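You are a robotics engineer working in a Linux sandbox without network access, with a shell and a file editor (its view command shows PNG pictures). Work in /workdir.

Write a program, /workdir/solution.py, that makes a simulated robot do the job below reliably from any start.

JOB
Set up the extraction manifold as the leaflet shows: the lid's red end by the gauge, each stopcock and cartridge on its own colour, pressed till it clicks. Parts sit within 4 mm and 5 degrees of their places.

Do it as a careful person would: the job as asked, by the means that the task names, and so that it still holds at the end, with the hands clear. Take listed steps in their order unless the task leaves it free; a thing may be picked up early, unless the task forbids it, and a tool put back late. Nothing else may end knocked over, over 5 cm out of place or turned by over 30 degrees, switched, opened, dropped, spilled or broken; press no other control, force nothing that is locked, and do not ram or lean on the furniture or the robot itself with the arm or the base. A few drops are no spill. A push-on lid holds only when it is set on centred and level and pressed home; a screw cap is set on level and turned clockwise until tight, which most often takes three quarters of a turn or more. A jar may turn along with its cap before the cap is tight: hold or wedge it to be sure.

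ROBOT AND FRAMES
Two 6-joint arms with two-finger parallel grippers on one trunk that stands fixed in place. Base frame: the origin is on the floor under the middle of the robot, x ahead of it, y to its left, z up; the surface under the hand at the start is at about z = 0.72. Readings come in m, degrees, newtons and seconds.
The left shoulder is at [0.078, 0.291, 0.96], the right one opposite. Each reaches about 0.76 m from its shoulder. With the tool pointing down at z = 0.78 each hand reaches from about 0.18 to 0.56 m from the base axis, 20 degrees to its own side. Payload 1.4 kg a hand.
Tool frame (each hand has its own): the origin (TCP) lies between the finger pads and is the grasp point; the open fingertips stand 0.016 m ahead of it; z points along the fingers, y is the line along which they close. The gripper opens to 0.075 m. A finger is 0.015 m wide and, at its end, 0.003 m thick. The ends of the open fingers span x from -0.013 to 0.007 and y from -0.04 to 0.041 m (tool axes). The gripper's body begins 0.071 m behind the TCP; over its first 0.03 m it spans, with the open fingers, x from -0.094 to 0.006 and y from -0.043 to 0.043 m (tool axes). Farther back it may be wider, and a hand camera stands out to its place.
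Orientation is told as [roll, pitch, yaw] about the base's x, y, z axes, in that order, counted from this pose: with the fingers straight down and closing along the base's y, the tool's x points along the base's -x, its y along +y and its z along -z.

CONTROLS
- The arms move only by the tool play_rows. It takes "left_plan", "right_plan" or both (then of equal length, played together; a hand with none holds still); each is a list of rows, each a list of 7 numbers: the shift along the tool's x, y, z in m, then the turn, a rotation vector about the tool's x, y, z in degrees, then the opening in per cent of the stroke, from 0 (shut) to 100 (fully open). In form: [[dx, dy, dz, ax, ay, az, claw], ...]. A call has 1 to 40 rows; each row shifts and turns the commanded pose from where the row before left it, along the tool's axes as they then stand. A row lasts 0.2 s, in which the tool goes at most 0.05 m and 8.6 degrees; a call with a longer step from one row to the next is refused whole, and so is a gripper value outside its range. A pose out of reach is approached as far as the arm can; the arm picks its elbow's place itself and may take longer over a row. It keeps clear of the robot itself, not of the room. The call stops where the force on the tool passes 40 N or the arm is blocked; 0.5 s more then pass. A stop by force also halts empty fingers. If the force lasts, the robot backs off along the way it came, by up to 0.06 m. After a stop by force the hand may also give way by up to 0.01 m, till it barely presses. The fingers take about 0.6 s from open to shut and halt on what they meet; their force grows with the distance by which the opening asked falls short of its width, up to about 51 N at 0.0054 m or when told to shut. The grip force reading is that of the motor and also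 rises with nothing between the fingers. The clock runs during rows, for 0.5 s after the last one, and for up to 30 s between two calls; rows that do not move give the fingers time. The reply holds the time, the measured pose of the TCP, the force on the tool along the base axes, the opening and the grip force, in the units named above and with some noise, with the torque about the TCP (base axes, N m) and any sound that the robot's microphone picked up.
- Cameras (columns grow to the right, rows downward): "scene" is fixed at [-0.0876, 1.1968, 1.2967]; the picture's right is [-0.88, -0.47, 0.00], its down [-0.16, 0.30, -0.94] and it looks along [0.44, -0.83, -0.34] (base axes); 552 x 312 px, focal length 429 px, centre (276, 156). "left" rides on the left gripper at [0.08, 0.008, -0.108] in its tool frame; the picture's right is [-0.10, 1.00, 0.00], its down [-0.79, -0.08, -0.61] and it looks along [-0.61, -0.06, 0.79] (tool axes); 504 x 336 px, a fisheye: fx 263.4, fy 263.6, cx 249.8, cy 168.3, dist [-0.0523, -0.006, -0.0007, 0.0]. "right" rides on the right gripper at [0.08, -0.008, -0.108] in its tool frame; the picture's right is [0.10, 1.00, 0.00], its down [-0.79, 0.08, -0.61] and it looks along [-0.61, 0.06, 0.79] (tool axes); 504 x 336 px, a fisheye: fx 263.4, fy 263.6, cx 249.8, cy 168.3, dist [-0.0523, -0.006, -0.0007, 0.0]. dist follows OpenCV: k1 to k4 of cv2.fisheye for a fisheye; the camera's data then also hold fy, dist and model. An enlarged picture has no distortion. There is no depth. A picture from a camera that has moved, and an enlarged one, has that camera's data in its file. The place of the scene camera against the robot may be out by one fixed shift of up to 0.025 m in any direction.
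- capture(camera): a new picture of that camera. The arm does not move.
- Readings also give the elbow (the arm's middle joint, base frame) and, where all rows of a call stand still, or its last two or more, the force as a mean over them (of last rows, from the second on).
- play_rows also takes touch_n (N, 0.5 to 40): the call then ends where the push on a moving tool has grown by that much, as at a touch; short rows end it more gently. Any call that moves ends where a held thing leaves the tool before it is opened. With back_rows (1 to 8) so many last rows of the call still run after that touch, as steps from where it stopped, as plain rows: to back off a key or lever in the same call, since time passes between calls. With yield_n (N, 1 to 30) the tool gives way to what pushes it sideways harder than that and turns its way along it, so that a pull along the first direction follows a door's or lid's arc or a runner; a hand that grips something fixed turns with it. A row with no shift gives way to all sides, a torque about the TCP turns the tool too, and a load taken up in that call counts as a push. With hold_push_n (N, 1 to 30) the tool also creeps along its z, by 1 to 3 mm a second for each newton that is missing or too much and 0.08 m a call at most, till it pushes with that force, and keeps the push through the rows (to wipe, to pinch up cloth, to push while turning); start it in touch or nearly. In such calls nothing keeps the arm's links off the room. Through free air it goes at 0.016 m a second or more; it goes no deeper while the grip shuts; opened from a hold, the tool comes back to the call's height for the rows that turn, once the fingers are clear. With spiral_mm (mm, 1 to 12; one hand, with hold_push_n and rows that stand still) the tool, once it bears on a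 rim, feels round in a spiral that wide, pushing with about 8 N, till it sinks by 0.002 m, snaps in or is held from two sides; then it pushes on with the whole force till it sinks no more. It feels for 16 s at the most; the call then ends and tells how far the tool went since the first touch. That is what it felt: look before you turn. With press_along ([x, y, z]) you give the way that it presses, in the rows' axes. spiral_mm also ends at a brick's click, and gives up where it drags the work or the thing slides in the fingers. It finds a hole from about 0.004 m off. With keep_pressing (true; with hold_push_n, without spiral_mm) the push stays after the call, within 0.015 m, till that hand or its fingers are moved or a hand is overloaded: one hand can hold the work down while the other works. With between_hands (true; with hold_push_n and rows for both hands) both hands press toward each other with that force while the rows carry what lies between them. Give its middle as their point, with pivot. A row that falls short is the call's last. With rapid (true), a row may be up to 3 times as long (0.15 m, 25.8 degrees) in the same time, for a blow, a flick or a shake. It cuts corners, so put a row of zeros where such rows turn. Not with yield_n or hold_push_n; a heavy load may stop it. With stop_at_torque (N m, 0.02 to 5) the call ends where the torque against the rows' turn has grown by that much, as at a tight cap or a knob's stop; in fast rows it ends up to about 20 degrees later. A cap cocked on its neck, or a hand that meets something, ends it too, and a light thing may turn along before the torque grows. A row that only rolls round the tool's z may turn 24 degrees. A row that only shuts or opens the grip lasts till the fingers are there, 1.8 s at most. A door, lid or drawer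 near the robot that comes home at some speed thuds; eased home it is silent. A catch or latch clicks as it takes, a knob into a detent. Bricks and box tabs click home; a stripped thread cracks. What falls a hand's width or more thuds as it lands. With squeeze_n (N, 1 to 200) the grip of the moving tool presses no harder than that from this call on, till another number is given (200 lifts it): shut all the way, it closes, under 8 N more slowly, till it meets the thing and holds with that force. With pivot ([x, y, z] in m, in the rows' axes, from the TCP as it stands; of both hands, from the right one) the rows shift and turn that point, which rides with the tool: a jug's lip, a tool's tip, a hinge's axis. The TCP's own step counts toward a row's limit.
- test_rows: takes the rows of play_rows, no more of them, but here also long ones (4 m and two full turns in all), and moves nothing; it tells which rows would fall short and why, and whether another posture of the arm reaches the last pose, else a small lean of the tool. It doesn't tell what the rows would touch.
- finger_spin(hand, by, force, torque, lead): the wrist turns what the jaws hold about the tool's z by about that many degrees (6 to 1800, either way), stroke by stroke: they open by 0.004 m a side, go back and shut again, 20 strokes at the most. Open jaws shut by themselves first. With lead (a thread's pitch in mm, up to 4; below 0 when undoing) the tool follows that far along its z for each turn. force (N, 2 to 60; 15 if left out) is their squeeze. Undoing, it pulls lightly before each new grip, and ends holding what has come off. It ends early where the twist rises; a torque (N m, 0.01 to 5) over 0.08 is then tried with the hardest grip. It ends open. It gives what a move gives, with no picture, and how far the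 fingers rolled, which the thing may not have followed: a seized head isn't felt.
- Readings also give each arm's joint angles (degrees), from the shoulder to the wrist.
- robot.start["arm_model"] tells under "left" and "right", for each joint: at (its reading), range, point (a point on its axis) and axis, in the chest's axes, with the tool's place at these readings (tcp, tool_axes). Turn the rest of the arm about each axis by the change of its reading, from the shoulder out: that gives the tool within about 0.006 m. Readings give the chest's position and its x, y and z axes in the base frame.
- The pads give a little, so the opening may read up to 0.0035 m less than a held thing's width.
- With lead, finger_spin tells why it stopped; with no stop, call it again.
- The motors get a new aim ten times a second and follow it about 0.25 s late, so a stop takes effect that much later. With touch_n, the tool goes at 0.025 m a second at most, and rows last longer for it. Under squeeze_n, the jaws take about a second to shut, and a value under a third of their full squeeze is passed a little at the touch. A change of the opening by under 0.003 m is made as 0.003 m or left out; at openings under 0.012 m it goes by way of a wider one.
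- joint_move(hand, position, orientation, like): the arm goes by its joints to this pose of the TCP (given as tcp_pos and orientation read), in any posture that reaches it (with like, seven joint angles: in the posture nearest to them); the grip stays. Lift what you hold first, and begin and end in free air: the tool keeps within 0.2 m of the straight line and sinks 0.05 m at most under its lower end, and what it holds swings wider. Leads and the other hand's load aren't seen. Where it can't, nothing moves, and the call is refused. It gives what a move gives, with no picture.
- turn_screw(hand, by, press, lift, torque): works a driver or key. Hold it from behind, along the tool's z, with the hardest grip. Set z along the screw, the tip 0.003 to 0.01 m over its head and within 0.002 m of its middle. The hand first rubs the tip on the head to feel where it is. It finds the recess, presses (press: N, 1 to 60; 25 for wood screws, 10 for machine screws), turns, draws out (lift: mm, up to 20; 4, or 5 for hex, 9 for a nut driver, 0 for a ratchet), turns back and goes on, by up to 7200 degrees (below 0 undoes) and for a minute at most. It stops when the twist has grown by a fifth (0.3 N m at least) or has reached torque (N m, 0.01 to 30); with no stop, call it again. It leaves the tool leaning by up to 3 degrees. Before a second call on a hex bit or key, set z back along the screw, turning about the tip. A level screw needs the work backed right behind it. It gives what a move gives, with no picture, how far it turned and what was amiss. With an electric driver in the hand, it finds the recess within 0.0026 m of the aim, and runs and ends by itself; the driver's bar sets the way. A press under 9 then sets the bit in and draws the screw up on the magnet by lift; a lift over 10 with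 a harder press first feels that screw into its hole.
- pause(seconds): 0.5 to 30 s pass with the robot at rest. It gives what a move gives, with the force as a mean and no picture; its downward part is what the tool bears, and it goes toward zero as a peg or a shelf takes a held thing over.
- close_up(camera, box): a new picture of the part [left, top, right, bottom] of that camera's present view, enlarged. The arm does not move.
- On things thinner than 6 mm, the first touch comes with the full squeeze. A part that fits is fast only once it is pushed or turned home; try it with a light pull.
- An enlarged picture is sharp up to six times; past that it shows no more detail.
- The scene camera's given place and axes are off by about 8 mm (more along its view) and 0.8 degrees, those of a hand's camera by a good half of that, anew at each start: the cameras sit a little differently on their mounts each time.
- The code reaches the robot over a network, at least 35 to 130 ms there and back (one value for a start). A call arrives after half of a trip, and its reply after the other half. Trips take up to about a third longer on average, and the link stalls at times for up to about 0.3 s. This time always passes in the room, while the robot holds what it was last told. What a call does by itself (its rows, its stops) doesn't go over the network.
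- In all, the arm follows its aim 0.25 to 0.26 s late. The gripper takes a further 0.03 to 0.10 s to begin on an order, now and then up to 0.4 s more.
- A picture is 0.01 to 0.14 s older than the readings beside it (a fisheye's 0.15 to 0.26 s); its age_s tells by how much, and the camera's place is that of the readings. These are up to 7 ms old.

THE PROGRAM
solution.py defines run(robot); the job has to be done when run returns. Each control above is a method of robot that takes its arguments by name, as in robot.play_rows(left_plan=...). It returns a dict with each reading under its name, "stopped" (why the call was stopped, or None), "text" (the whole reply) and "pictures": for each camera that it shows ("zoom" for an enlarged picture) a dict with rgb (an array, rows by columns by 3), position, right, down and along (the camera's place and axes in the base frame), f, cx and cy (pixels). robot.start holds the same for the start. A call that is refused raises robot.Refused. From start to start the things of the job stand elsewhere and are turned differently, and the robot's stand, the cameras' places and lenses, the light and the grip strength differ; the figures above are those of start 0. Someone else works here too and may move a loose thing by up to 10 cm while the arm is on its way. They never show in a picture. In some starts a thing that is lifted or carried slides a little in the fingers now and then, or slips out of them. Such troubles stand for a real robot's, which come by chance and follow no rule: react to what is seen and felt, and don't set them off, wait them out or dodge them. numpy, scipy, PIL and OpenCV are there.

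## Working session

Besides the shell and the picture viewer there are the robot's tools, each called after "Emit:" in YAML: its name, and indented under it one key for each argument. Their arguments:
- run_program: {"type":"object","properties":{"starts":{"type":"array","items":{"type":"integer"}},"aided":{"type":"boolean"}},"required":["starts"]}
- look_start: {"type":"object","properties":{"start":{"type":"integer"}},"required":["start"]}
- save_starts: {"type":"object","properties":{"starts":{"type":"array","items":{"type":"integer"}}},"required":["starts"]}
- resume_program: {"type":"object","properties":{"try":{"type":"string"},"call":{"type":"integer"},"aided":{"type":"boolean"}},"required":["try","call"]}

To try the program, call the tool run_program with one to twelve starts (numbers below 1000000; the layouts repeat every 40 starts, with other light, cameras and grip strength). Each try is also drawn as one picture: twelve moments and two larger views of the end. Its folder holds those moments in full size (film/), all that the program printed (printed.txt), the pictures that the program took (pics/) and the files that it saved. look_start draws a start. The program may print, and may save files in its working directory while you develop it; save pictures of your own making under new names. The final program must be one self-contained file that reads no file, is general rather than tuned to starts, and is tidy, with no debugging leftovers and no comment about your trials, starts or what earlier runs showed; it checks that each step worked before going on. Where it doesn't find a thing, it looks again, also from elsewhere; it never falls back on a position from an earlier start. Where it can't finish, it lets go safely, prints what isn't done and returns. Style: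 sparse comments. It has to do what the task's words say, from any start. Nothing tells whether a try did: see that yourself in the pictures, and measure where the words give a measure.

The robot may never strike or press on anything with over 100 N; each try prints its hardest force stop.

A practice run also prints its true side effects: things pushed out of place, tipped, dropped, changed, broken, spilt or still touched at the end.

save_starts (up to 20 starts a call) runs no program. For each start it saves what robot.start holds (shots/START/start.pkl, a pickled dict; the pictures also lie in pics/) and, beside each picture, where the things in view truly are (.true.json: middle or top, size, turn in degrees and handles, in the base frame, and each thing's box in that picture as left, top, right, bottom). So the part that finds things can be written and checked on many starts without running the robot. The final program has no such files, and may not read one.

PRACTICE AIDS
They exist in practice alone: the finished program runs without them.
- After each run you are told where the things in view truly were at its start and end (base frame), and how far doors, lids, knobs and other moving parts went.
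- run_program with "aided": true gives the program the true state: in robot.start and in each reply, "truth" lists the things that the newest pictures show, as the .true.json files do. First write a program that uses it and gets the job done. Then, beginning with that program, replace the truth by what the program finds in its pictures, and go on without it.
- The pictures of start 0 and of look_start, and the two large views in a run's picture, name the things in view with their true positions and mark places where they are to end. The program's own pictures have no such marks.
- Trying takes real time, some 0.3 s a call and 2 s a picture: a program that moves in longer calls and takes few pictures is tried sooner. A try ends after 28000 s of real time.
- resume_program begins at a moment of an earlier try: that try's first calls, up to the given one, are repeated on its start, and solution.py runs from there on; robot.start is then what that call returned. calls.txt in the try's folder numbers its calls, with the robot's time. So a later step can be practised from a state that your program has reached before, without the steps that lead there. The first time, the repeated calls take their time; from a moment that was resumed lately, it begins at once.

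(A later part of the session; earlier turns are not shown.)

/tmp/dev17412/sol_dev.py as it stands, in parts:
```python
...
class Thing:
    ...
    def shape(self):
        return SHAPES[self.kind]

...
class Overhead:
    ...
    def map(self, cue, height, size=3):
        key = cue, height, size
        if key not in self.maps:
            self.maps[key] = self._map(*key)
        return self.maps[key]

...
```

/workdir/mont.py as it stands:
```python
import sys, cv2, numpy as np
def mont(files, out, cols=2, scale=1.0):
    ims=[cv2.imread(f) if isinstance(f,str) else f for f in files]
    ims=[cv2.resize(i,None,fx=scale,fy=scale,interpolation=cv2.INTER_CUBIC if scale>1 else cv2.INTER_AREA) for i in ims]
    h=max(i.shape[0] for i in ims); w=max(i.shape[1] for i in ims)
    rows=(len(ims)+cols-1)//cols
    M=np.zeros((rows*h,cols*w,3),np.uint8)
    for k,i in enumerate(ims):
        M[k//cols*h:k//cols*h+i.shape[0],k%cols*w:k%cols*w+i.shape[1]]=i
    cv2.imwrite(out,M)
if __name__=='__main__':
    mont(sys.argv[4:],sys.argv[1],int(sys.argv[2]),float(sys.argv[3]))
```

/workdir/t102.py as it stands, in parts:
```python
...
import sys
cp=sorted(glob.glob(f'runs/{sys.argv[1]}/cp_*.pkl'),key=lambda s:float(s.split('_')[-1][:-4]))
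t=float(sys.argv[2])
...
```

Emit:
run_program:
  starts: [80,81,83,84,87,90,91,141,142,348,349,72]

```text
start 80: the program ran to its end; ended at 1476 s after 910 calls; force stops 0; side effects: none; picture: runs/035_start80/film.png
truly, at the start (base frame, m): vacuum tank middle [0.518, 0.132, 0.779], turned 0.0 degrees; vial carrier middle [0.533, 0.354, 0.753], turned -98.0 degrees; collection vial middle [0.32, 0.447, 0.773], turned -79.0 degrees; collection vial middle [0.328, 0.408, 0.773], turned -79.0 degrees; collection vial middle [0.335, 0.369, 0.773], turned -79.0 degrees; collection vial middle [0.343, 0.329, 0.773], turned -79.0 degrees; collection vial middle [0.351, 0.29, 0.773], turned -79.0 degrees; collection vial middle [0.358, 0.251, 0.773], turned -79.0 degrees; manifold lid middle [0.638, -0.128, 0.736], turned 140.0 degrees; red stopcock middle [0.407, -0.112, 0.728], turned -39.0 degrees; orange stopcock middle [0.329, 0.094, 0.728], turned -88.0 degrees; yellow stopcock middle [0.386, -0.321, 0.728], turned 159.0 degrees; green stopcock middle [0.365, -0.105, 0.749], turned -90.0 degrees; blue stopcock middle [0.302, -0.007, 0.728], turned 24.0 degrees; purple stopcock middle [0.413, -0.228, 0.728], turned -49.0 degrees; red cartridge middle [0.468, -0.028, 0.763], turned -89.0 degrees
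truly, at the end (base frame, m): vacuum tank middle [0.518, 0.132, 0.779], turned 0.0 degrees; vial carrier middle [0.527, 0.144, 0.762], turned -179.0 degrees; collection vial middle [0.615, 0.144, 0.78], turned -134.0 degrees; collection vial middle [0.58, 0.145, 0.78], turned -127.0 degrees; collection vial middle [0.546, 0.144, 0.78], turned -120.0 degrees; collection vial middle [0.51, 0.144, 0.78], turned -104.0 degrees; collection vial middle [0.474, 0.144, 0.78], turned -97.0 degrees; collection vial middle [0.439, 0.144, 0.78], turned -96.0 degrees; manifold lid middle [0.528, 0.143, 0.846], turned 1.0 degrees; red stopcock middle [0.44, 0.139, 0.874], turned 2.0 degrees; orange stopcock middle [0.475, 0.139, 0.874], turned 1.0 degrees; yellow stopcock middle [0.51, 0.14, 0.874], turned 1.0 degrees; green stopcock middle [0.545, 0.14, 0.874], turned 1.0 degrees; blue stopcock middle [0.58, 0.141, 0.874], turned 0.0 degrees; purple stopcock middle [0.615, 0.142, 0.874], turned 0.0 degrees; red cartridge middle [0.44, 0.141, 0.922], turned -56.0 degrees
The manifold is set up.

start 81: the program ran to its end; ended at 1527 s after 982 calls; force stops 0; side effects: none; picture: runs/035_start81/film.png
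truly, at the start (base frame, m): vacuum tank middle [0.473, 0.193, 0.779], turned -180.0 degrees; vial carrier middle [0.553, 0.501, 0.753], turned 106.0 degrees; collection vial middle [0.425, 0.564, 0.773], turned -107.0 degrees; collection vial middle [0.414, 0.525, 0.773], turned -107.0 degrees; collection vial middle [0.402, 0.487, 0.773], turned -107.0 degrees; collection vial middle [0.391, 0.449, 0.773], turned -107.0 degrees; collection vial middle [0.379, 0.41, 0.773], turned -107.0 degrees; collection vial middle [0.368, 0.372, 0.773], turned -107.0 degrees; manifold lid middle [0.682, -0.005, 0.736], turned -91.0 degrees; red stopcock middle [0.28, -0.011, 0.728], turned -67.0 degrees; orange stopcock middle [0.292, 0.133, 0.728], turned -108.0 degrees; yellow stopcock middle [0.305, -0.068, 0.728], turned 48.0 degrees; green stopcock middle [0.33, -0.006, 0.728], turned 140.0 degrees; blue stopcock middle [0.299, 0.077, 0.726], turned 27.0 degrees; purple stopcock middle [0.286, -0.156, 0.726], turned 38.0 degrees; red cartridge middle [0.471, 0.001, 0.763], turned -88.0 degrees
truly, at the end (base frame, m): vacuum tank middle [0.473, 0.193, 0.779], turned -180.0 degrees; vial carrier middle [0.461, 0.182, 0.762], turned 1.0 degrees; collection vial middle [0.549, 0.183, 0.78], turned -149.0 degrees; collection vial middle [0.478, 0.182, 0.78], turned -149.0 degrees; collection vial middle [0.513, 0.182, 0.78], turned -149.0 degrees; collection vial middle [0.443, 0.183, 0.78], turned -149.0 degrees; collection vial middle [0.408, 0.182, 0.78], turned -134.0 degrees; collection vial middle [0.373, 0.182, 0.78], turned -127.0 degrees; manifold lid middle [0.463, 0.183, 0.846], turned -180.0 degrees; red stopcock middle [0.551, 0.186, 0.874], turned 180.0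 degrees; orange stopcock middle [0.516, 0.186, 0.874], turned 179.0 degrees; yellow stopcock middle [0.481, 0.186, 0.874], turned -178.0 degrees; green stopcock middle [0.446, 0.185, 0.874], turned -179.0 degrees; blue stopcock middle [0.411, 0.185, 0.874], turned -178.0 degrees; purple stopcock middle [0.376, 0.185, 0.874], turned 180.0 degrees; red cartridge middle [0.551, 0.183, 0.922], turned 166.0 degrees
The manifold is set up.

start 83: the program ran to its end; ended at 1585 s after 979 calls; force stops 0; side effects: none; picture: runs/035_start83/film.png
truly, at the start (base frame, m): vacuum tank middle [0.44, 0.241, 0.779], turned 162.0 degrees; vial carrier middle [0.544, 0.522, 0.753], turned -90.0 degrees; collection vial middle [0.421, 0.654, 0.773], turned -94.0 degrees; collection vial middle [0.418, 0.614, 0.773], turned -94.0 degrees; collection vial middle [0.415, 0.574, 0.773], turned -94.0 degrees; collection vial middle [0.412, 0.534, 0.773], turned -94.0 degrees; collection vial middle [0.41, 0.494, 0.773], turned -94.0 degrees; collection vial middle [0.407, 0.454, 0.773], turned -94.0 degrees; manifold lid middle [0.647, -0.073, 0.736], turned -8.0 degrees; red stopcock middle [0.32, -0.039, 0.728], turned 124.0 degrees; orange stopcock middle [0.327, 0.106, 0.728], turned -20.0 degrees; yellow stopcock middle [0.364, -0.187, 0.728], turned 87.0 degrees; green stopcock middle [0.403, -0.012, 0.728], turned -169.0 degrees; blue stopcock middle [0.308, 0.027, 0.726], turned -52.0 degrees; purple stopcock middle [0.307, -0.137, 0.726], turned 49.0 degrees; red cartridge middle [0.428, 0.037, 0.729], turned -83.0 degrees
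truly, at the end (base frame, m): vacuum tank middle [0.44, 0.241, 0.779], turned 162.0 degrees; vial carrier middle [0.425, 0.233, 0.762], turned 162.0 degrees; collection vial middle [0.341, 0.26, 0.78], turned -153.0 degrees; collection vial middle [0.508, 0.205, 0.78], turned -160.0 degrees; collection vial middle [0.475, 0.216, 0.78], turned -153.0 degrees; collection vial middle [0.442, 0.227, 0.78], turned -146.0 degrees; collection vial middle [0.408, 0.238, 0.78], turned -145.0 degrees; collection vial middle [0.375, 0.248, 0.78], turned -130.0 degrees; manifold lid middle [0.427, 0.234, 0.846], turned 162.0 degrees; red stopcock middle [0.511, 0.21, 0.874], turned 165.0 degrees; orange stopcock middle [0.478, 0.221, 0.874], turned 165.0 degrees; yellow stopcock middle [0.444, 0.231, 0.874], turned 164.0 degrees; green stopcock middle [0.411, 0.242, 0.874], turned 162.0 degrees; blue stopcock middle [0.378, 0.252, 0.874], turned 162.0 degrees; purple stopcock middle [0.344, 0.263, 0.874], turned 161.0 degrees; red cartridge middle [0.51, 0.208, 0.922], turned -80.0 degrees
The manifold is set up.

start 84: the program ran to its end; ended at 1451 s after 883 calls; force stops 0; side effects: none; picture: runs/035_start84/film.png
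truly, at the start (base frame, m): vacuum tank middle [0.474, 0.153, 0.779], turned 177.0 degrees; vial carrier middle [0.554, 0.471, 0.753], turned -104.0 degrees; collection vial middle [0.417, 0.496, 0.773], turned -107.0 degrees; collection vial middle [0.405, 0.458, 0.773], turned -107.0 degrees; collection vial middle [0.393, 0.42, 0.773], turned -107.0 degrees; collection vial middle [0.381, 0.382, 0.773], turned -107.0 degrees; collection vial middle [0.369, 0.343, 0.773], turned -107.0 degrees; collection vial middle [0.358, 0.305, 0.773], turned -107.0 degrees; manifold lid middle [0.659, -0.153, 0.736], turned 4.0 degrees; red stopcock middle [0.329, -0.2, 0.726], turned -44.0 degrees; orange stopcock middle [0.401, -0.059, 0.726], turned -169.0 degrees; yellow stopcock middle [0.357, -0.303, 0.728], turned -83.0 degrees; green stopcock middle [0.384, 0.022, 0.728], turned -18.0 degrees; blue stopcock middle [0.303, 0.025, 0.726], turned 128.0 degrees; purple stopcock middle [0.365, -0.185, 0.749], turned -90.0 degrees; red cartridge middle [0.463, -0.085, 0.763], turned -90.0 degrees
truly, at the end (base frame, m): vacuum tank middle [0.474, 0.153, 0.779], turned 177.0 degrees; vial carrier middle [0.461, 0.145, 0.762], turned 177.0 degrees; collection vial middle [0.548, 0.14, 0.78], turned -146.0 degrees; collection vial middle [0.478, 0.143, 0.78], turned -146.0 degrees; collection vial middle [0.515, 0.142, 0.78], turned -145.0 degrees; collection vial middle [0.408, 0.147, 0.78], turned -145.0 degrees; collection vial middle [0.443, 0.147, 0.78], turned -130.0 degrees; collection vial middle [0.373, 0.149, 0.78], turned -130.0 degrees; manifold lid middle [0.463, 0.143, 0.846], turned 177.0 degrees; red stopcock middle [0.55, 0.141, 0.874], turned 178.0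 degrees; orange stopcock middle [0.515, 0.143, 0.874], turned 176.0 degrees; yellow stopcock middle [0.48, 0.145, 0.874], turned 176.0 degrees; green stopcock middle [0.445, 0.147, 0.874], turned 178.0 degrees; blue stopcock middle [0.41, 0.149, 0.874], turned 178.0 degrees; purple stopcock middle [0.377, -0.172, 0.744], turned -131.0 degrees; red cartridge middle [0.463, -0.085, 0.763], turned -90.0 degrees
Stopped (not in place: purple stopcock). Steps not done: stopcock, cartridge.

start 87: the program ran to its end; ended at 1538 s after 1064 calls; force stops 0; side effects: none; picture: runs/035_start87/film.png
truly, at the start (base frame, m): vacuum tank middle [0.448, 0.201, 0.779], turned 1.0 degrees; vial carrier middle [0.564, 0.427, 0.753], turned -96.0 degrees; collection vial middle [0.426, 0.541, 0.773], turned -92.0 degrees; collection vial middle [0.424, 0.501, 0.773], turned -92.0 degrees; collection vial middle [0.423, 0.462, 0.773], turned -92.0 degrees; collection vial middle [0.421, 0.422, 0.773], turned -92.0 degrees; collection vial middle [0.419, 0.382, 0.773], turned -92.0 degrees; collection vial middle [0.417, 0.342, 0.773], turned -92.0 degrees; manifold lid middle [0.652, -0.129, 0.736], turned -155.0 degrees; red stopcock middle [0.294, -0.15, 0.728], turned -27.0 degrees; orange stopcock middle [0.403, 0.041, 0.726], turned -46.0 degrees; yellow stopcock middle [0.336, -0.248, 0.726], turned -126.0 degrees; green stopcock middle [0.365, -0.105, 0.749], turned -90.0 degrees; blue stopcock middle [0.505, 0.046, 0.728], turned 44.0 degrees; purple stopcock middle [0.365, -0.185, 0.749], turned -90.0 degrees; red cartridge middle [0.48, -0.052, 0.763], turned -90.0 degrees
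truly, at the end (base frame, m): vacuum tank middle [0.448, 0.201, 0.779], turned 1.0 degrees; vial carrier middle [0.456, 0.213, 0.762], turned -179.0 degrees; collection vial middle [0.368, 0.211, 0.78], turned -134.0 degrees; collection vial middle [0.544, 0.215, 0.78], turned -134.0 degrees; collection vial middle [0.508, 0.214, 0.78], turned -134.0 degrees; collection vial middle [0.473, 0.213, 0.78], turned -111.0 degrees; collection vial middle [0.438, 0.212, 0.78], turned -112.0 degrees; collection vial middle [0.403, 0.212, 0.78], turned -111.0 degrees; manifold lid middle [0.457, 0.214, 0.846], turned 1.0 degrees; red stopcock middle [0.37, 0.21, 0.874], turned -1.0 degrees; orange stopcock middle [0.405, 0.21, 0.874], turned -1.0 degrees; yellow stopcock middle [0.44, 0.211, 0.874], turned 1.0 degrees; green stopcock middle [0.475, 0.211, 0.874], turned 1.0 degrees; blue stopcock middle [0.51, 0.211, 0.874], turned 0.0 degrees; purple stopcock middle [0.545, 0.212, 0.874], turned 0.0 degrees; red cartridge middle [0.37, 0.213, 0.922], turned -50.0 degrees
The manifold is set up.

start 90: the program ran to its end; ended at 1496 s after 955 calls; force stops 0; side effects: none; picture: runs/035_start90/film.png
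truly, at the start (base frame, m): vacuum tank middle [0.452, 0.254, 0.779], turned -173.0 degrees; vial carrier middle [0.536, 0.53, 0.753], turned -89.0 degrees; collection vial middle [0.419, 0.634, 0.773], turned -99.0 degrees; collection vial middle [0.413, 0.595, 0.773], turned -99.0 degrees; collection vial middle [0.406, 0.555, 0.773], turned -99.0 degrees; collection vial middle [0.4, 0.516, 0.773], turned -99.0 degrees; collection vial middle [0.393, 0.476, 0.773], turned -99.0 degrees; collection vial middle [0.387, 0.437, 0.773], turned -99.0 degrees; manifold lid middle [0.623, -0.095, 0.736], turned -53.0 degrees; red stopcock middle [0.305, -0.075, 0.728], turned 143.0 degrees; orange stopcock middle [0.301, 0.115, 0.728], turned 28.0 degrees; yellow stopcock middle [0.311, -0.152, 0.728], turned -149.0 degrees; green stopcock middle [0.311, -0.004, 0.728], turned 26.0 degrees; blue stopcock middle [0.365, 0.035, 0.749], turned -90.0 degrees; purple stopcock middle [0.328, -0.076, 0.728], turned 153.0 degrees; red cartridge middle [0.463, 0.015, 0.763], turned -90.0 degrees
truly, at the end (base frame, m): vacuum tank middle [0.452, 0.254, 0.779], turned -173.0 degrees; vial carrier middle [0.442, 0.24, 0.762], turned -173.0 degrees; collection vial middle [0.355, 0.231, 0.78], turned -151.0 degrees; collection vial middle [0.529, 0.25, 0.78], turned -136.0 degrees; collection vial middle [0.493, 0.246, 0.78], turned -143.0 degrees; collection vial middle [0.459, 0.242, 0.78], turned -128.0 degrees; collection vial middle [0.424, 0.238, 0.78], turned -129.0 degrees; collection vial middle [0.39, 0.234, 0.78], turned -151.0 degrees; manifold lid middle [0.443, 0.242, 0.846], turned -173.0 degrees; red stopcock middle [0.53, 0.255, 0.874], turned -173.0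 degrees; orange stopcock middle [0.495, 0.251, 0.874], turned -174.0 degrees; yellow stopcock middle [0.46, 0.247, 0.874], turned -173.0 degrees; green stopcock middle [0.426, 0.243, 0.874], turned -175.0 degrees; blue stopcock middle [0.391, 0.238, 0.874], turned -174.0 degrees; purple stopcock middle [0.356, 0.234, 0.874], turned -172.0 degrees; red cartridge middle [0.53, 0.253, 0.922], turned -49.0 degrees
The manifold is set up.

start 91: the program ran to its end; ended at 1372 s after 881 calls; force stops 0; side effects: none; picture: runs/035_start91/film.png
truly, at the start (base frame, m): vacuum tank middle [0.477, 0.175, 0.779], turned 180.0 degrees; vial carrier middle [0.59, 0.512, 0.753], turned 78.0 degrees; collection vial middle [0.419, 0.542, 0.773], turned -118.0 degrees; collection vial middle [0.401, 0.507, 0.773], turned -118.0 degrees; collection vial middle [0.382, 0.472, 0.773], turned -118.0 degrees; collection vial middle [0.363, 0.436, 0.773], turned -118.0 degrees; collection vial middle [0.345, 0.401, 0.773], turned -118.0 degrees; collection vial middle [0.326, 0.365, 0.773], turned -118.0 degrees; manifold lid middle [0.626, -0.104, 0.736], turned -111.0 degrees; red stopcock middle [0.417, -0.024, 0.728], turned -147.0 degrees; orange stopcock middle [0.365, 0.075, 0.749], turned -90.0 degrees; yellow stopcock middle [0.367, -0.088, 0.749], turned -21.0 degrees; green stopcock middle [0.285, -0.034, 0.728], turned -172.0 degrees; blue stopcock middle [0.296, 0.091, 0.728], turned -163.0 degrees; purple stopcock middle [0.418, -0.11, 0.728], turned 29.0 degrees; red cartridge middle [0.484, 0.026, 0.763], turned -91.0 degrees
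truly, at the end (base frame, m): vacuum tank middle [0.476, 0.175, 0.779], turned 180.0 degrees; vial carrier middle [0.464, 0.166, 0.762], turned 0.0 degrees; collection vial middle [0.552, 0.166, 0.78], turned -172.0 degrees; collection vial middle [0.375, 0.167, 0.78], turned -150.0 degrees; collection vial middle [0.515, 0.166, 0.78], turned -165.0 degrees; collection vial middle [0.481, 0.167, 0.78], turned -158.0 degrees; collection vial middle [0.446, 0.166, 0.78], turned -136.0 degrees; collection vial middle [0.411, 0.167, 0.78], turned -157.0 degrees; manifold lid middle [0.466, 0.165, 0.846], turned 180.0 degrees; red stopcock middle [0.553, 0.167, 0.874], turned 178.0 degrees; orange stopcock middle [0.518, 0.167, 0.874], turned 178.0 degrees; yellow stopcock middle [0.483, 0.167, 0.874], turned 180.0 degrees; green stopcock middle [0.448, 0.167, 0.874], turned 179.0 degrees; blue stopcock middle [0.413, 0.168, 0.874], turned 178.0 degrees; purple stopcock middle [0.378, 0.168, 0.874], turned -180.0 degrees; red cartridge middle [0.553, 0.164, 0.922], turned -62.0 degrees
The manifold is set up.

start 141: the program ran to its end; ended at 1854 s after 1180 calls; force stops 0; side effects: none; picture: runs/035_start141/film.png
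truly, at the start (base frame, m): vacuum tank middle [0.422, 0.147, 0.779], turned 1.0 degrees; vial carrier middle [0.545, 0.526, 0.753], turned -69.0 degrees; collection vial middle [0.414, 0.506, 0.773], turned -87.0 degrees; collection vial middle [0.416, 0.466, 0.773], turned -87.0 degrees; collection vial middle [0.418, 0.426, 0.773], turned -87.0 degrees; collection vial middle [0.42, 0.386, 0.773], turned -87.0 degrees; collection vial middle [0.422, 0.346, 0.773], turned -87.0 degrees; collection vial middle [0.424, 0.306, 0.773], turned -87.0 degrees; manifold lid middle [0.66, -0.129, 0.736], turned -74.0 degrees; red stopcock middle [0.421, -0.177, 0.728], turned 97.0 degrees; orange stopcock middle [0.368, 0.044, 0.728], turned 147.0 degrees; yellow stopcock middle [0.402, -0.23, 0.726], turned 164.0 degrees; green stopcock middle [0.282, -0.08, 0.728], turned -106.0 degrees; blue stopcock middle [0.54, 0.045, 0.728], turned 63.0 degrees; purple stopcock middle [0.303, -0.218, 0.726], turned -43.0 degrees; red cartridge middle [0.504, -0.125, 0.728], turned 0.0 degrees
truly, at the end (base frame, m): vacuum tank middle [0.422, 0.147, 0.779], turned 1.0 degrees; vial carrier middle [0.43, 0.159, 0.762], turned -179.0 degrees; collection vial middle [0.342, 0.157, 0.78], turned -148.0 degrees; collection vial middle [0.518, 0.16, 0.78], turned -119.0 degrees; collection vial middle [0.482, 0.159, 0.78], turned -126.0 degrees; collection vial middle [0.448, 0.159, 0.78], turned -111.0 degrees; collection vial middle [0.412, 0.159, 0.78], turned -111.0 degrees; collection vial middle [0.377, 0.158, 0.78], turned -104.0 degrees; manifold lid middle [0.431, 0.159, 0.846], turned 1.0 degrees; red stopcock middle [0.343, 0.154, 0.874], turned 1.0 degrees; orange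 stopcock middle [0.378, 0.155, 0.874], turned 3.0 degrees; yellow stopcock middle [0.413, 0.156, 0.874], turned 2.0 degrees; green stopcock middle [0.448, 0.157, 0.874], turned 1.0 degrees; blue stopcock middle [0.483, 0.157, 0.874], turned 3.0 degrees; purple stopcock middle [0.518, 0.158, 0.874], turned 2.0 degrees; red cartridge middle [0.343, 0.157, 0.922], turned -117.0 degrees
The manifold is set up.

start 142: the program ran to its end; ended at 2161 s after 1270 calls; force stops 1, the hardest at 40 N; side effects: spe tap blue on the floor; picture: runs/035_start142/film.png
truly, at the start (base frame, m): vacuum tank middle [0.479, 0.302, 0.779], turned 1.0 degrees; vial carrier middle [0.52, 0.624, 0.753], turned 84.0 degrees; collection vial middle [0.387, 0.727, 0.773], turned -110.0 degrees; collection vial middle [0.373, 0.689, 0.773], turned -110.0 degrees; collection vial middle [0.36, 0.651, 0.773], turned -110.0 degrees; collection vial middle [0.346, 0.614, 0.773], turned -110.0 degrees; collection vial middle [0.333, 0.576, 0.773], turned -110.0 degrees; collection vial middle [0.319, 0.539, 0.773], turned -110.0 degrees; manifold lid middle [0.634, 0.031, 0.736], turned -100.0 degrees; red stopcock middle [0.304, 0.046, 0.726], turned -68.0 degrees; orange stopcock middle [0.312, 0.264, 0.728], turned 9.0 degrees; yellow stopcock middle [0.329, -0.069, 0.728], turned 81.0 degrees; green stopcock middle [0.292, 0.108, 0.728], turned -139.0 degrees; blue stopcock middle [0.365, 0.135, 0.749], turned -90.0 degrees; purple stopcock middle [0.314, -0.02, 0.726], turned -170.0 degrees; red cartridge middle [0.5, 0.099, 0.729], turned 89.0 degrees
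truly, at the end (base frame, m): vacuum tank middle [0.479, 0.302, 0.779], turned 1.0 degrees; vial carrier middle [0.487, 0.312, 0.762], turned 2.0 degrees; collection vial middle [0.399, 0.309, 0.78], turned -74.0 degrees; collection vial middle [0.574, 0.314, 0.78], turned -171.0 degrees; collection vial middle [0.539, 0.313, 0.78], turned -172.0 degrees; collection vial middle [0.505, 0.312, 0.78], turned -164.0 degrees; collection vial middle [0.469, 0.311, 0.78], turned -165.0 degrees; collection vial middle [0.435, 0.31, 0.78], turned -172.0 degrees; manifold lid middle [0.487, 0.313, 0.846], turned 1.0 degrees; red stopcock middle [0.4, 0.309, 0.874], turned -1.0 degrees; orange stopcock middle [0.435, 0.31, 0.874], turned 1.0 degrees; yellow stopcock middle [0.47, 0.31, 0.874], turned 1.0 degrees; green stopcock middle [0.505, 0.311, 0.874], turned 1.0 degrees; purple stopcock middle [0.575, 0.312, 0.874], turned 2.0 degrees; orange cartridge middle [0.4, -0.098, 0.729], turned -110.0 degrees; yellow cartridge middle [0.463, 0.155, 0.763], turned -90.0 degrees
Stopped (not in place: blue stopcock). Steps not done: stopcock, cartridge.

start 348: the program ran to its end; ended at 1766 s after 1155 calls; force stops 0; side effects: none; picture: runs/035_start348/film.png
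truly, at the start (base frame, m): vacuum tank middle [0.551, 0.129, 0.779], turned -5.0 degrees; vial carrier middle [0.628, 0.408, 0.753], turned 68.0 degrees; collection vial middle [0.504, 0.483, 0.773], turned -93.0 degrees; collection vial middle [0.501, 0.443, 0.773], turned -93.0 degrees; collection vial middle [0.499, 0.403, 0.773], turned -93.0 degrees; collection vial middle [0.497, 0.363, 0.773], turned -93.0 degrees; collection vial middle [0.494, 0.324, 0.773], turned -93.0 degrees; collection vial middle [0.492, 0.284, 0.773], turned -93.0 degrees; manifold lid middle [0.755, -0.158, 0.736], turned 92.0 degrees; red stopcock middle [0.506, -0.25, 0.728], turned 21.0 degrees; orange stopcock middle [0.369, 0.034, 0.726], turned -97.0 degrees; yellow stopcock middle [0.35, -0.248, 0.728], turned -140.0 degrees; green stopcock middle [0.354, -0.168, 0.728], turned 89.0 degrees; blue stopcock middle [0.465, -0.119, 0.728], turned 81.0 degrees; purple stopcock middle [0.415, -0.235, 0.749], turned -90.0 degrees; red cartridge middle [0.561, -0.021, 0.763], turned -105.0 degrees
truly, at the end (base frame, m): vacuum tank middle [0.551, 0.129, 0.779], turned -5.0 degrees; vial carrier middle [0.561, 0.14, 0.762], turned -5.0 degrees; collection vial middle [0.648, 0.132, 0.78], turned -172.0 degrees; collection vial middle [0.614, 0.136, 0.78], turned -127.0 degrees; collection vial middle [0.543, 0.141, 0.78], turned -126.0 degrees; collection vial middle [0.577, 0.138, 0.78], turned -125.0 degrees; collection vial middle [0.473, 0.149, 0.78], turned -109.0 degrees; collection vial middle [0.508, 0.144, 0.78], turned -111.0 degrees; manifold lid middle [0.562, 0.14, 0.846], turned -5.0 degrees; red stopcock middle [0.474, 0.144, 0.874], turned -4.0 degrees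; orange stopcock middle [0.509, 0.141, 0.874], turned -5.0 degrees; yellow stopcock middle [0.544, 0.138, 0.874], turned -6.0 degrees; green stopcock middle [0.579, 0.136, 0.874], turned -5.0 degrees; blue stopcock middle [0.614, 0.133, 0.874], turned -5.0 degrees; purple stopcock middle [0.649, 0.13, 0.874], turned -4.0 degrees; red cartridge middle [0.474, 0.147, 0.922], turned 167.0 degrees
The manifold is set up.

start 349: the program ran to its end; ended at 3661 s after 2348 calls; force stops 1, the hardest at 42 N; side effects: none; picture: runs/035_start349/film.png
truly, at the start (base frame, m): vacuum tank middle [0.45, 0.155, 0.779], turned -180.0 degrees; vial carrier middle [0.512, 0.397, 0.753], turned 95.0 degrees; collection vial middle [0.411, 0.503, 0.773], turned -87.0 degrees; collection vial middle [0.413, 0.463, 0.773], turned -87.0 degrees; collection vial middle [0.415, 0.423, 0.773], turned -87.0 degrees; collection vial middle [0.417, 0.383, 0.773], turned -87.0 degrees; collection vial middle [0.419, 0.344, 0.773], turned -87.0 degrees; collection vial middle [0.421, 0.304, 0.773], turned -87.0 degrees; manifold lid middle [0.738, -0.08, 0.736], turned 90.0 degrees; red stopcock middle [0.285, -0.239, 0.726], turned 171.0 degrees; orange stopcock middle [0.468, 0.032, 0.728], turned 86.0 degrees; yellow stopcock middle [0.354, -0.32, 0.728], turned -23.0 degrees; green stopcock middle [0.309, -0.142, 0.728], turned -28.0 degrees; blue stopcock middle [0.307, -0.026, 0.728], turned 54.0 degrees; purple stopcock middle [0.317, -0.251, 0.726], turned -118.0 degrees; red cartridge middle [0.415, -0.117, 0.729], turned -96.0 degrees
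truly, at the end (base frame, m): vacuum tank middle [0.45, 0.156, 0.779], turned -179.0 degrees; vial carrier middle [0.438, 0.146, 0.762], turned -179.0 degrees; collection vial middle [0.35, 0.146, 0.78], turned -127.0 degrees; collection vial middle [0.49, 0.147, 0.78], turned -141.0 degrees; collection vial middle [0.385, 0.146, 0.78], turned -142.0 degrees; collection vial middle [0.42, 0.147, 0.78], turned -134.0 degrees; collection vial middle [0.455, 0.147, 0.78], turned -67.0 degrees; collection vial middle [0.525, 0.147, 0.78], turned -111.0 degrees; manifold lid middle [0.44, 0.146, 0.846], turned -179.0 degrees; red stopcock middle [0.528, 0.149, 0.874], turned 179.0 degrees; orange stopcock middle [0.493, 0.149, 0.874], turned -180.0 degrees; yellow stopcock middle [0.458, 0.148, 0.874], turned 179.0 degrees; green stopcock middle [0.423, 0.148, 0.874], turned -179.0 degrees; blue stopcock middle [0.388, 0.148, 0.874], turned -179.0 degrees; purple stopcock middle [0.353, 0.147, 0.874], turned -178.0 degrees; red cartridge middle [0.528, 0.146, 0.922], turned -121.0 degrees
The manifold is set up.

start 72: the program ran to its end; ended at 1814 s after 1197 calls; force stops 0; side effects: none; picture: runs/035_start72/film.png
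truly, at the start (base frame, m): vacuum tank middle [0.564, 0.085, 0.779], turned 13.0 degrees; vial carrier middle [0.392, 0.335, 0.753], turned 84.0 degrees; collection vial middle [0.538, 0.495, 0.773], turned -89.0 degrees; collection vial middle [0.538, 0.455, 0.773], turned -89.0 degrees; collection vial middle [0.539, 0.415, 0.773], turned -89.0 degrees; collection vial middle [0.54, 0.375, 0.773], turned -89.0 degrees; collection vial middle [0.54, 0.335, 0.773], turned -89.0 degrees; collection vial middle [0.541, 0.295, 0.773], turned -89.0 degrees; manifold lid middle [0.652, -0.251, 0.736], turned -115.0 degrees; red stopcock middle [0.383, -0.19, 0.726], turned -1.0 degrees; orange stopcock middle [0.361, -0.003, 0.726], turned 5.0 degrees; yellow stopcock middle [0.405, -0.332, 0.728], turned 93.0 degrees; green stopcock middle [0.334, -0.184, 0.728], turned 99.0 degrees; blue stopcock middle [0.359, -0.122, 0.726], turned -166.0 degrees; purple stopcock middle [0.415, -0.235, 0.749], turned -90.0 degrees; red cartridge middle [0.513, -0.135, 0.763], turned -90.0 degrees
truly, at the end (base frame, m): vacuum tank middle [0.564, 0.085, 0.779], turned 13.0 degrees; vial carrier middle [0.57, 0.096, 0.762], turned 13.0 degrees; collection vial middle [0.621, 0.107, 0.78], turned -152.0 degrees; collection vial middle [0.654, 0.114, 0.78], turned -145.0 degrees; collection vial middle [0.484, 0.076, 0.78], turned -107.0 degrees; collection vial middle [0.587, 0.101, 0.78], turned -101.0 degrees; collection vial middle [0.552, 0.092, 0.78], turned -152.0 degrees; collection vial middle [0.518, 0.084, 0.78], turned -124.0 degrees; manifold lid middle [0.571, 0.099, 0.846], turned 13.0 degrees; red stopcock middle [0.487, 0.077, 0.874], turned 14.0 degrees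; orange stopcock middle [0.521, 0.084, 0.874], turned 13.0 degrees; yellow stopcock middle [0.555, 0.092, 0.874], turned 14.0 degrees; green stopcock middle [0.589, 0.1, 0.874], turned 12.0 degrees; blue stopcock middle [0.623, 0.108, 0.874], turned 14.0 degrees; purple stopcock middle [0.657, 0.116, 0.874], turned 16.0 degrees; red cartridge middle [0.486, 0.079, 0.922], turned -71.0 degrees
The manifold is set up.
```

```bash
cd /workdir; d=runs/035_start84; ls $d; ls $d/pics | grep -c png; tail -5 $d/calls.txt | cut -c1-300; sed -n 600,604p $d/calls.txt | cut -c1-300; ls $d/pics | tail -3; cat $d/pics/$(ls $d/pics | grep json | tail -1)
```

```text
calls.txt
film
film.png
pics
printed.txt
solution.py
253
879 1430.1 s capture
880 1436.8 s play_rows
881 1436.9 s capture
882 1446.8 s play_rows
883 1450.7 s play_rows
600 862.8 s close_up
601 864.6 s play_rows
602 865.7 s play_rows
603 867.8 s play_rows
604 869.1 s play_rows
939_left.png
941_left.json
941_left.png
{"position": [0.4611, -0.0527, 1.0112], "right": [-0.9004, 0.2238, -0.3731], "down": [0.0355, 0.8926, 0.4494], "along": [0.4336, 0.3914, -0.8117], "f": 263.4, "cx": 249.8, "cy": 168.3, "fy": 263.6, "dist": [-0.0523, -0.006, -0.0007, 0.0], "model": "fisheye", "age_s": 0.242}
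```

View /workdir/runs/035_start84/film.png

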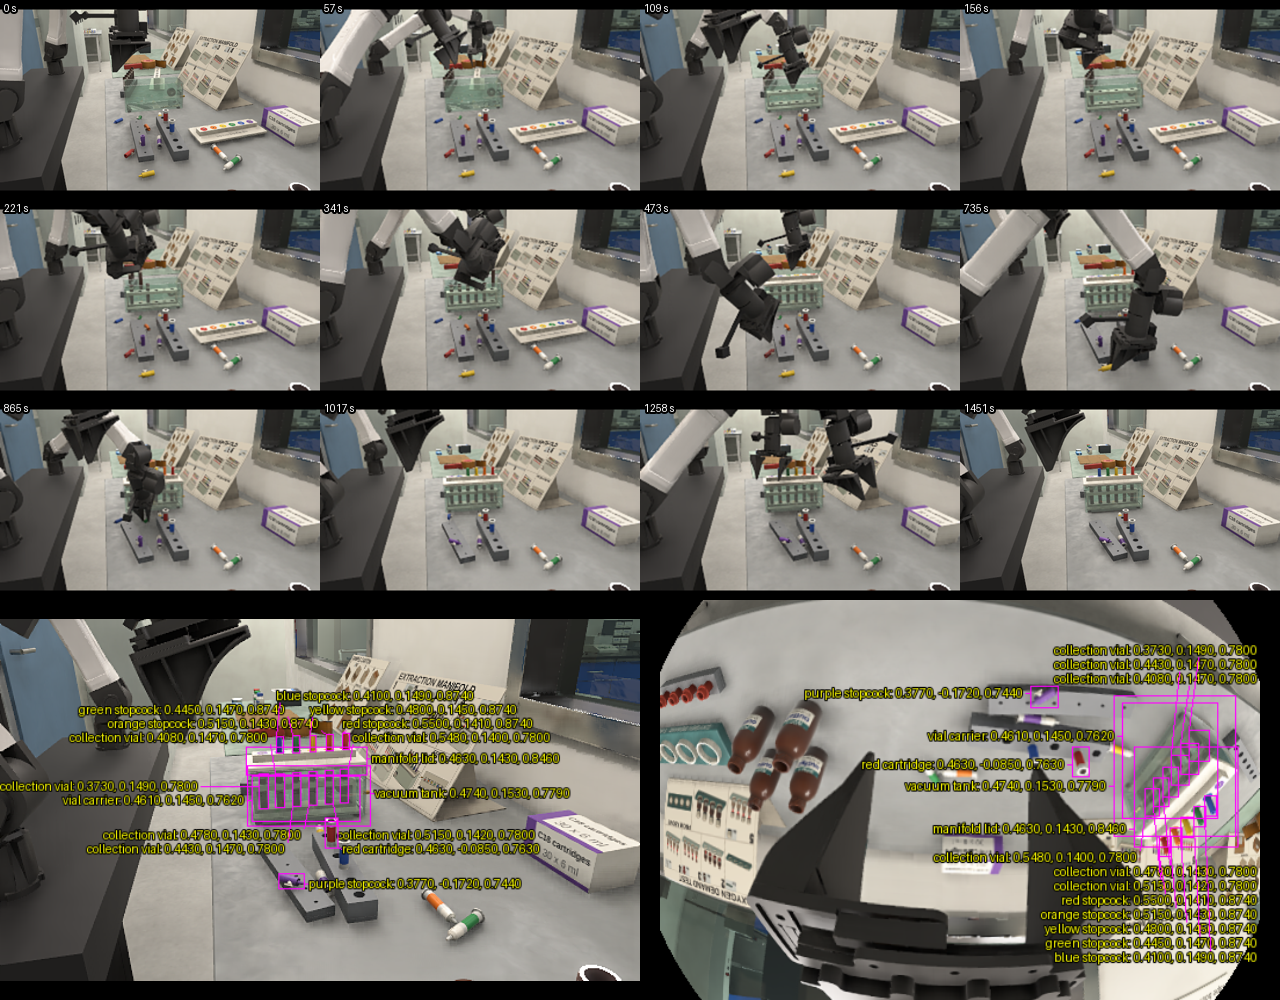

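```bash
cd /workdir; cat > pm.py <<'E'
# montage of a run's own pictures between two robot times
import sys,glob,cv2,re
from mont import mont
d=f'runs/{sys.argv[1]}'; t0,t1=map(float,sys.argv[2:4])
calls=[l.split() for l in open(d+'/calls.txt')]
shots=[(int(c[0]),float(c[1])) for c in calls if c[-1] in('capture','close_up')]
P=sorted((f for f in glob.glob(d+'/pics/*.png') if not f.split('/')[-1].startswith('000')),key=lambda f:int(f.split('/')[-1].split('_')[0]))
assert len(P)==len(shots),(len(P),len(shots))
ims=[]
for f,(n,t) in zip(P,shots):
    if t0<=t<=t1:
        im=cv2.imread(f); im=cv2.resize(im,None,fx=300/im.shape[0],fy=300/im.shape[0],interpolation=cv2.INTER_AREA)
        cv2.putText(im,f"{t:.0f} c{n} {f.split('/')[-1][:-4]}",(3,16),0,.5,(0,255,255),1); ims.append(im)
print(len(ims)); mont(ims[:int(sys.argv[5]) if len(sys.argv)>5 else 16],f'v/{sys.argv[4]}.png',4,0.85)
E
python3 pm.py 035_start84 930 1030 a; awk '$2>930 && $2<1030' runs/035_start84/calls.txt | awk '{printf "%s:%s:%s ", $1,$2,substr($4,1,2)}'
```

```text
14
643:932.2:pl 644:936.0:pl 645:936.0:cl 646:936.1:cl 647:937.9:pl 648:938.8:pl 649:939.8:pl 650:940.8:pl 651:941.7:pl 652:943.3:pl 653:944.6:pl 654:946.0:pl 655:947.4:pl 656:948.5:pl 657:950.1:pl 658:951.6:pl 659:957.6:pl 660:963.7:pl 661:963.7:cl 662:963.9:ca 663:965.5:pl 664:965.6:cl 665:967.2:pl 666:968.2:pl 667:969.3:pl 668:971.3:pl 669:972.7:pl 670:972.7:cl 671:979.8:pl 672:981.1:pl 673:982.5:pl 674:983.6:pl 675:985.2:pl 676:986.5:pl 677:990.8:pl 678:996.2:pl 679:996.3:cl 680:996.5:ca 681:998.1:pl 682:999.7:pl 683:999.7:cl 684:1000.9:pl 685:1001.9:pl 686:1003.2:pl 687:1004.2:pl 688:1005.6:pl 689:1007.5:pl 690:1009.9:pl 691:1011.7:pl 692:1016.9:pl 693:1020.8:pl 694:1020.8:cl 695:1021.1:ca 696:1024.2:pl 697:1024.2:cl 698:1024.5:ca 699:1026.3:pl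 700:1026.3:cl 701:1027.6:pl 702:1029.0:pl 
```

View /workdir/runs/035_start142/film.png

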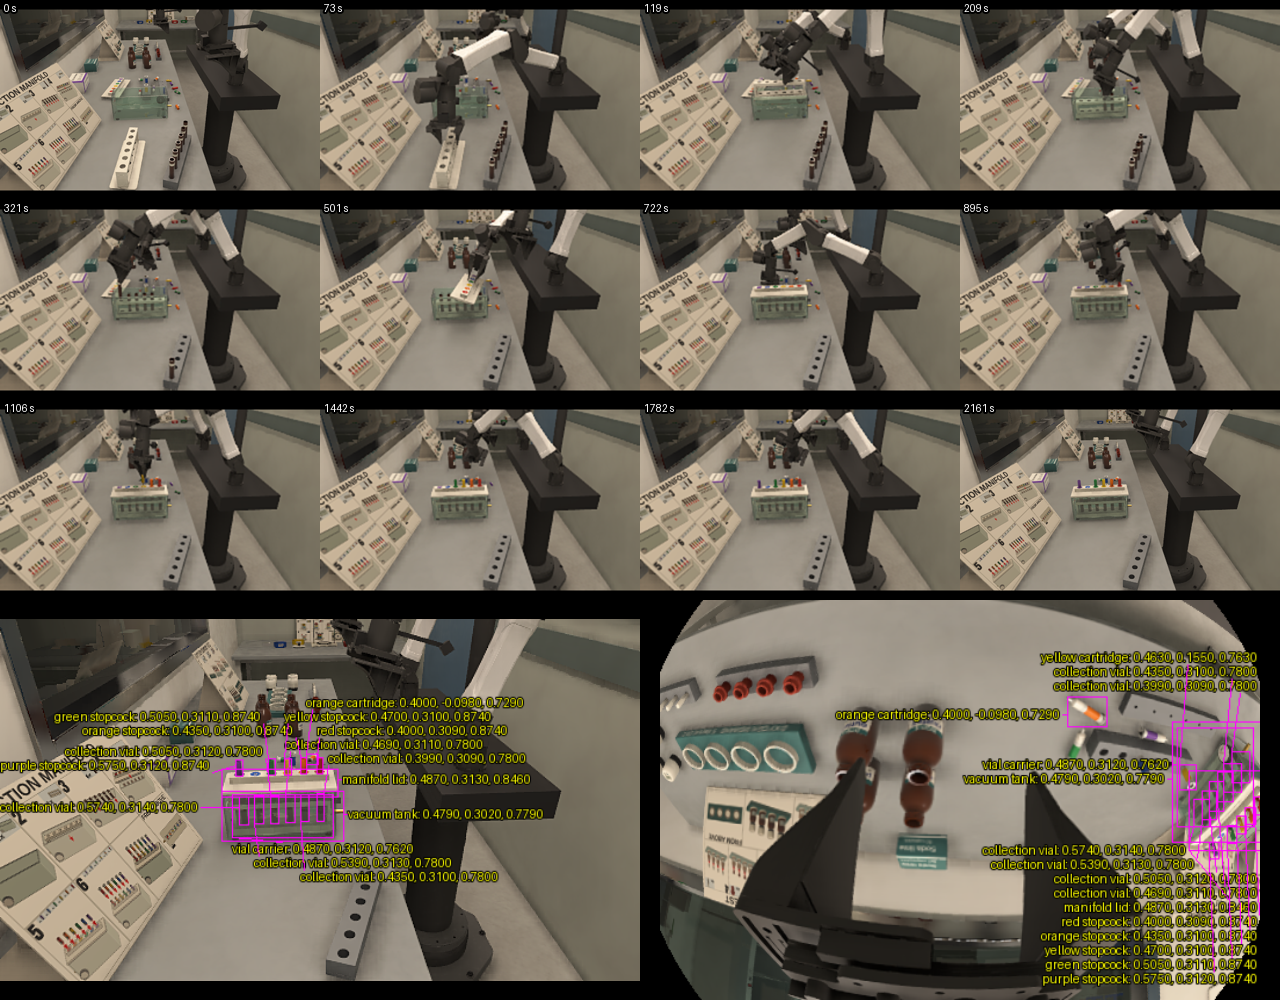

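```bash
cd /workdir; python3 pm.py 035_start84 800 1030 a 40 >/dev/null; sed -i 's/,4,0.85)/,5,0.8)/' pm.py; python3 pm.py 035_start84 815 1000 a 35; python3 - <<'E'
calls=[l.split() for l in open('/workdir/runs/035_start142/calls.txt')]
print([c for c in calls if c[-1] not in('capture','close_up','play_rows')])
E
```

```text
29
[['1', '0.8', 's', 'joint_move'], ['2', '1.5', 's', 'joint_move'], ['34', '61.8', 's', 'joint_move'], ['260', '342.2', 's', 'joint_move'], ['485', '719.7', 's', 'joint_move'], ['486', '720.5', 's', 'joint_move'], ['570', '873.7', 's', 'joint_move'], ['707', '1062.6', 's', 'joint_move'], ['833', '1258.4', 's', 'joint_move'], ['1022', '1615.4', 's', 'joint_move'], ['1045', '1673.0', 's', 'joint_move'], ['1065', '1720.0', 's', 'joint_move'], ['1073', '1735.5', 's', 'joint_move'], ['1130', '1856.9', 's', 'joint_move'], ['1165', '1941.0', 's', 'joint_move']]
```

View /workdir/v/a.png

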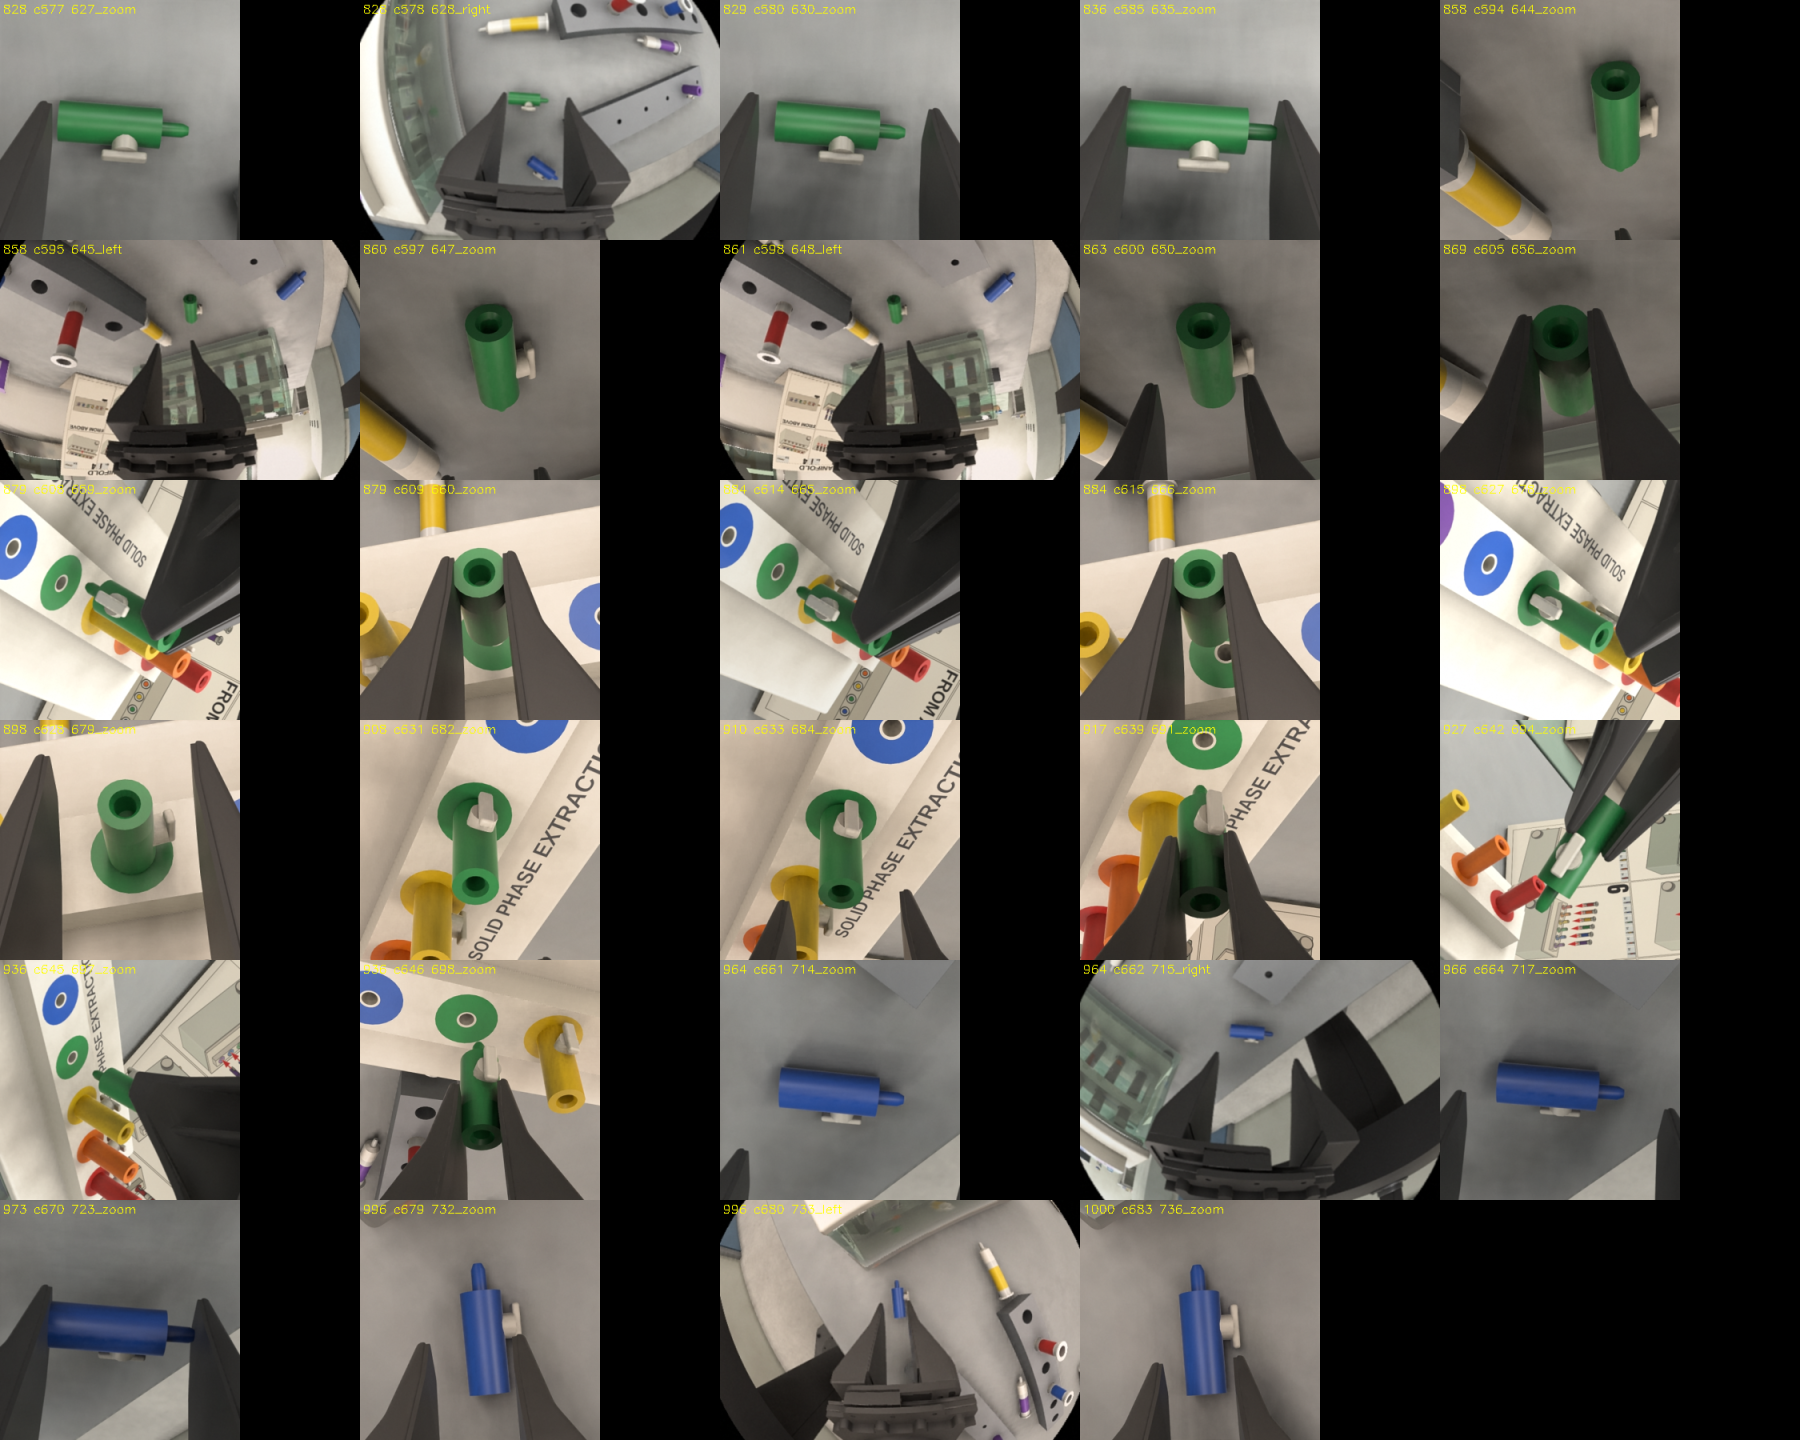

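```bash
cd /workdir; sed -i 's/,5,0.8)/,5,0.62)/' pm.py; python3 pm.py 035_start84 1015 1260 a 40; python3 mont.py v/b.png 3 0.7 runs/035_start84/film/0[789]* runs/035_start84/film/1[01]*
```

```text
36
```

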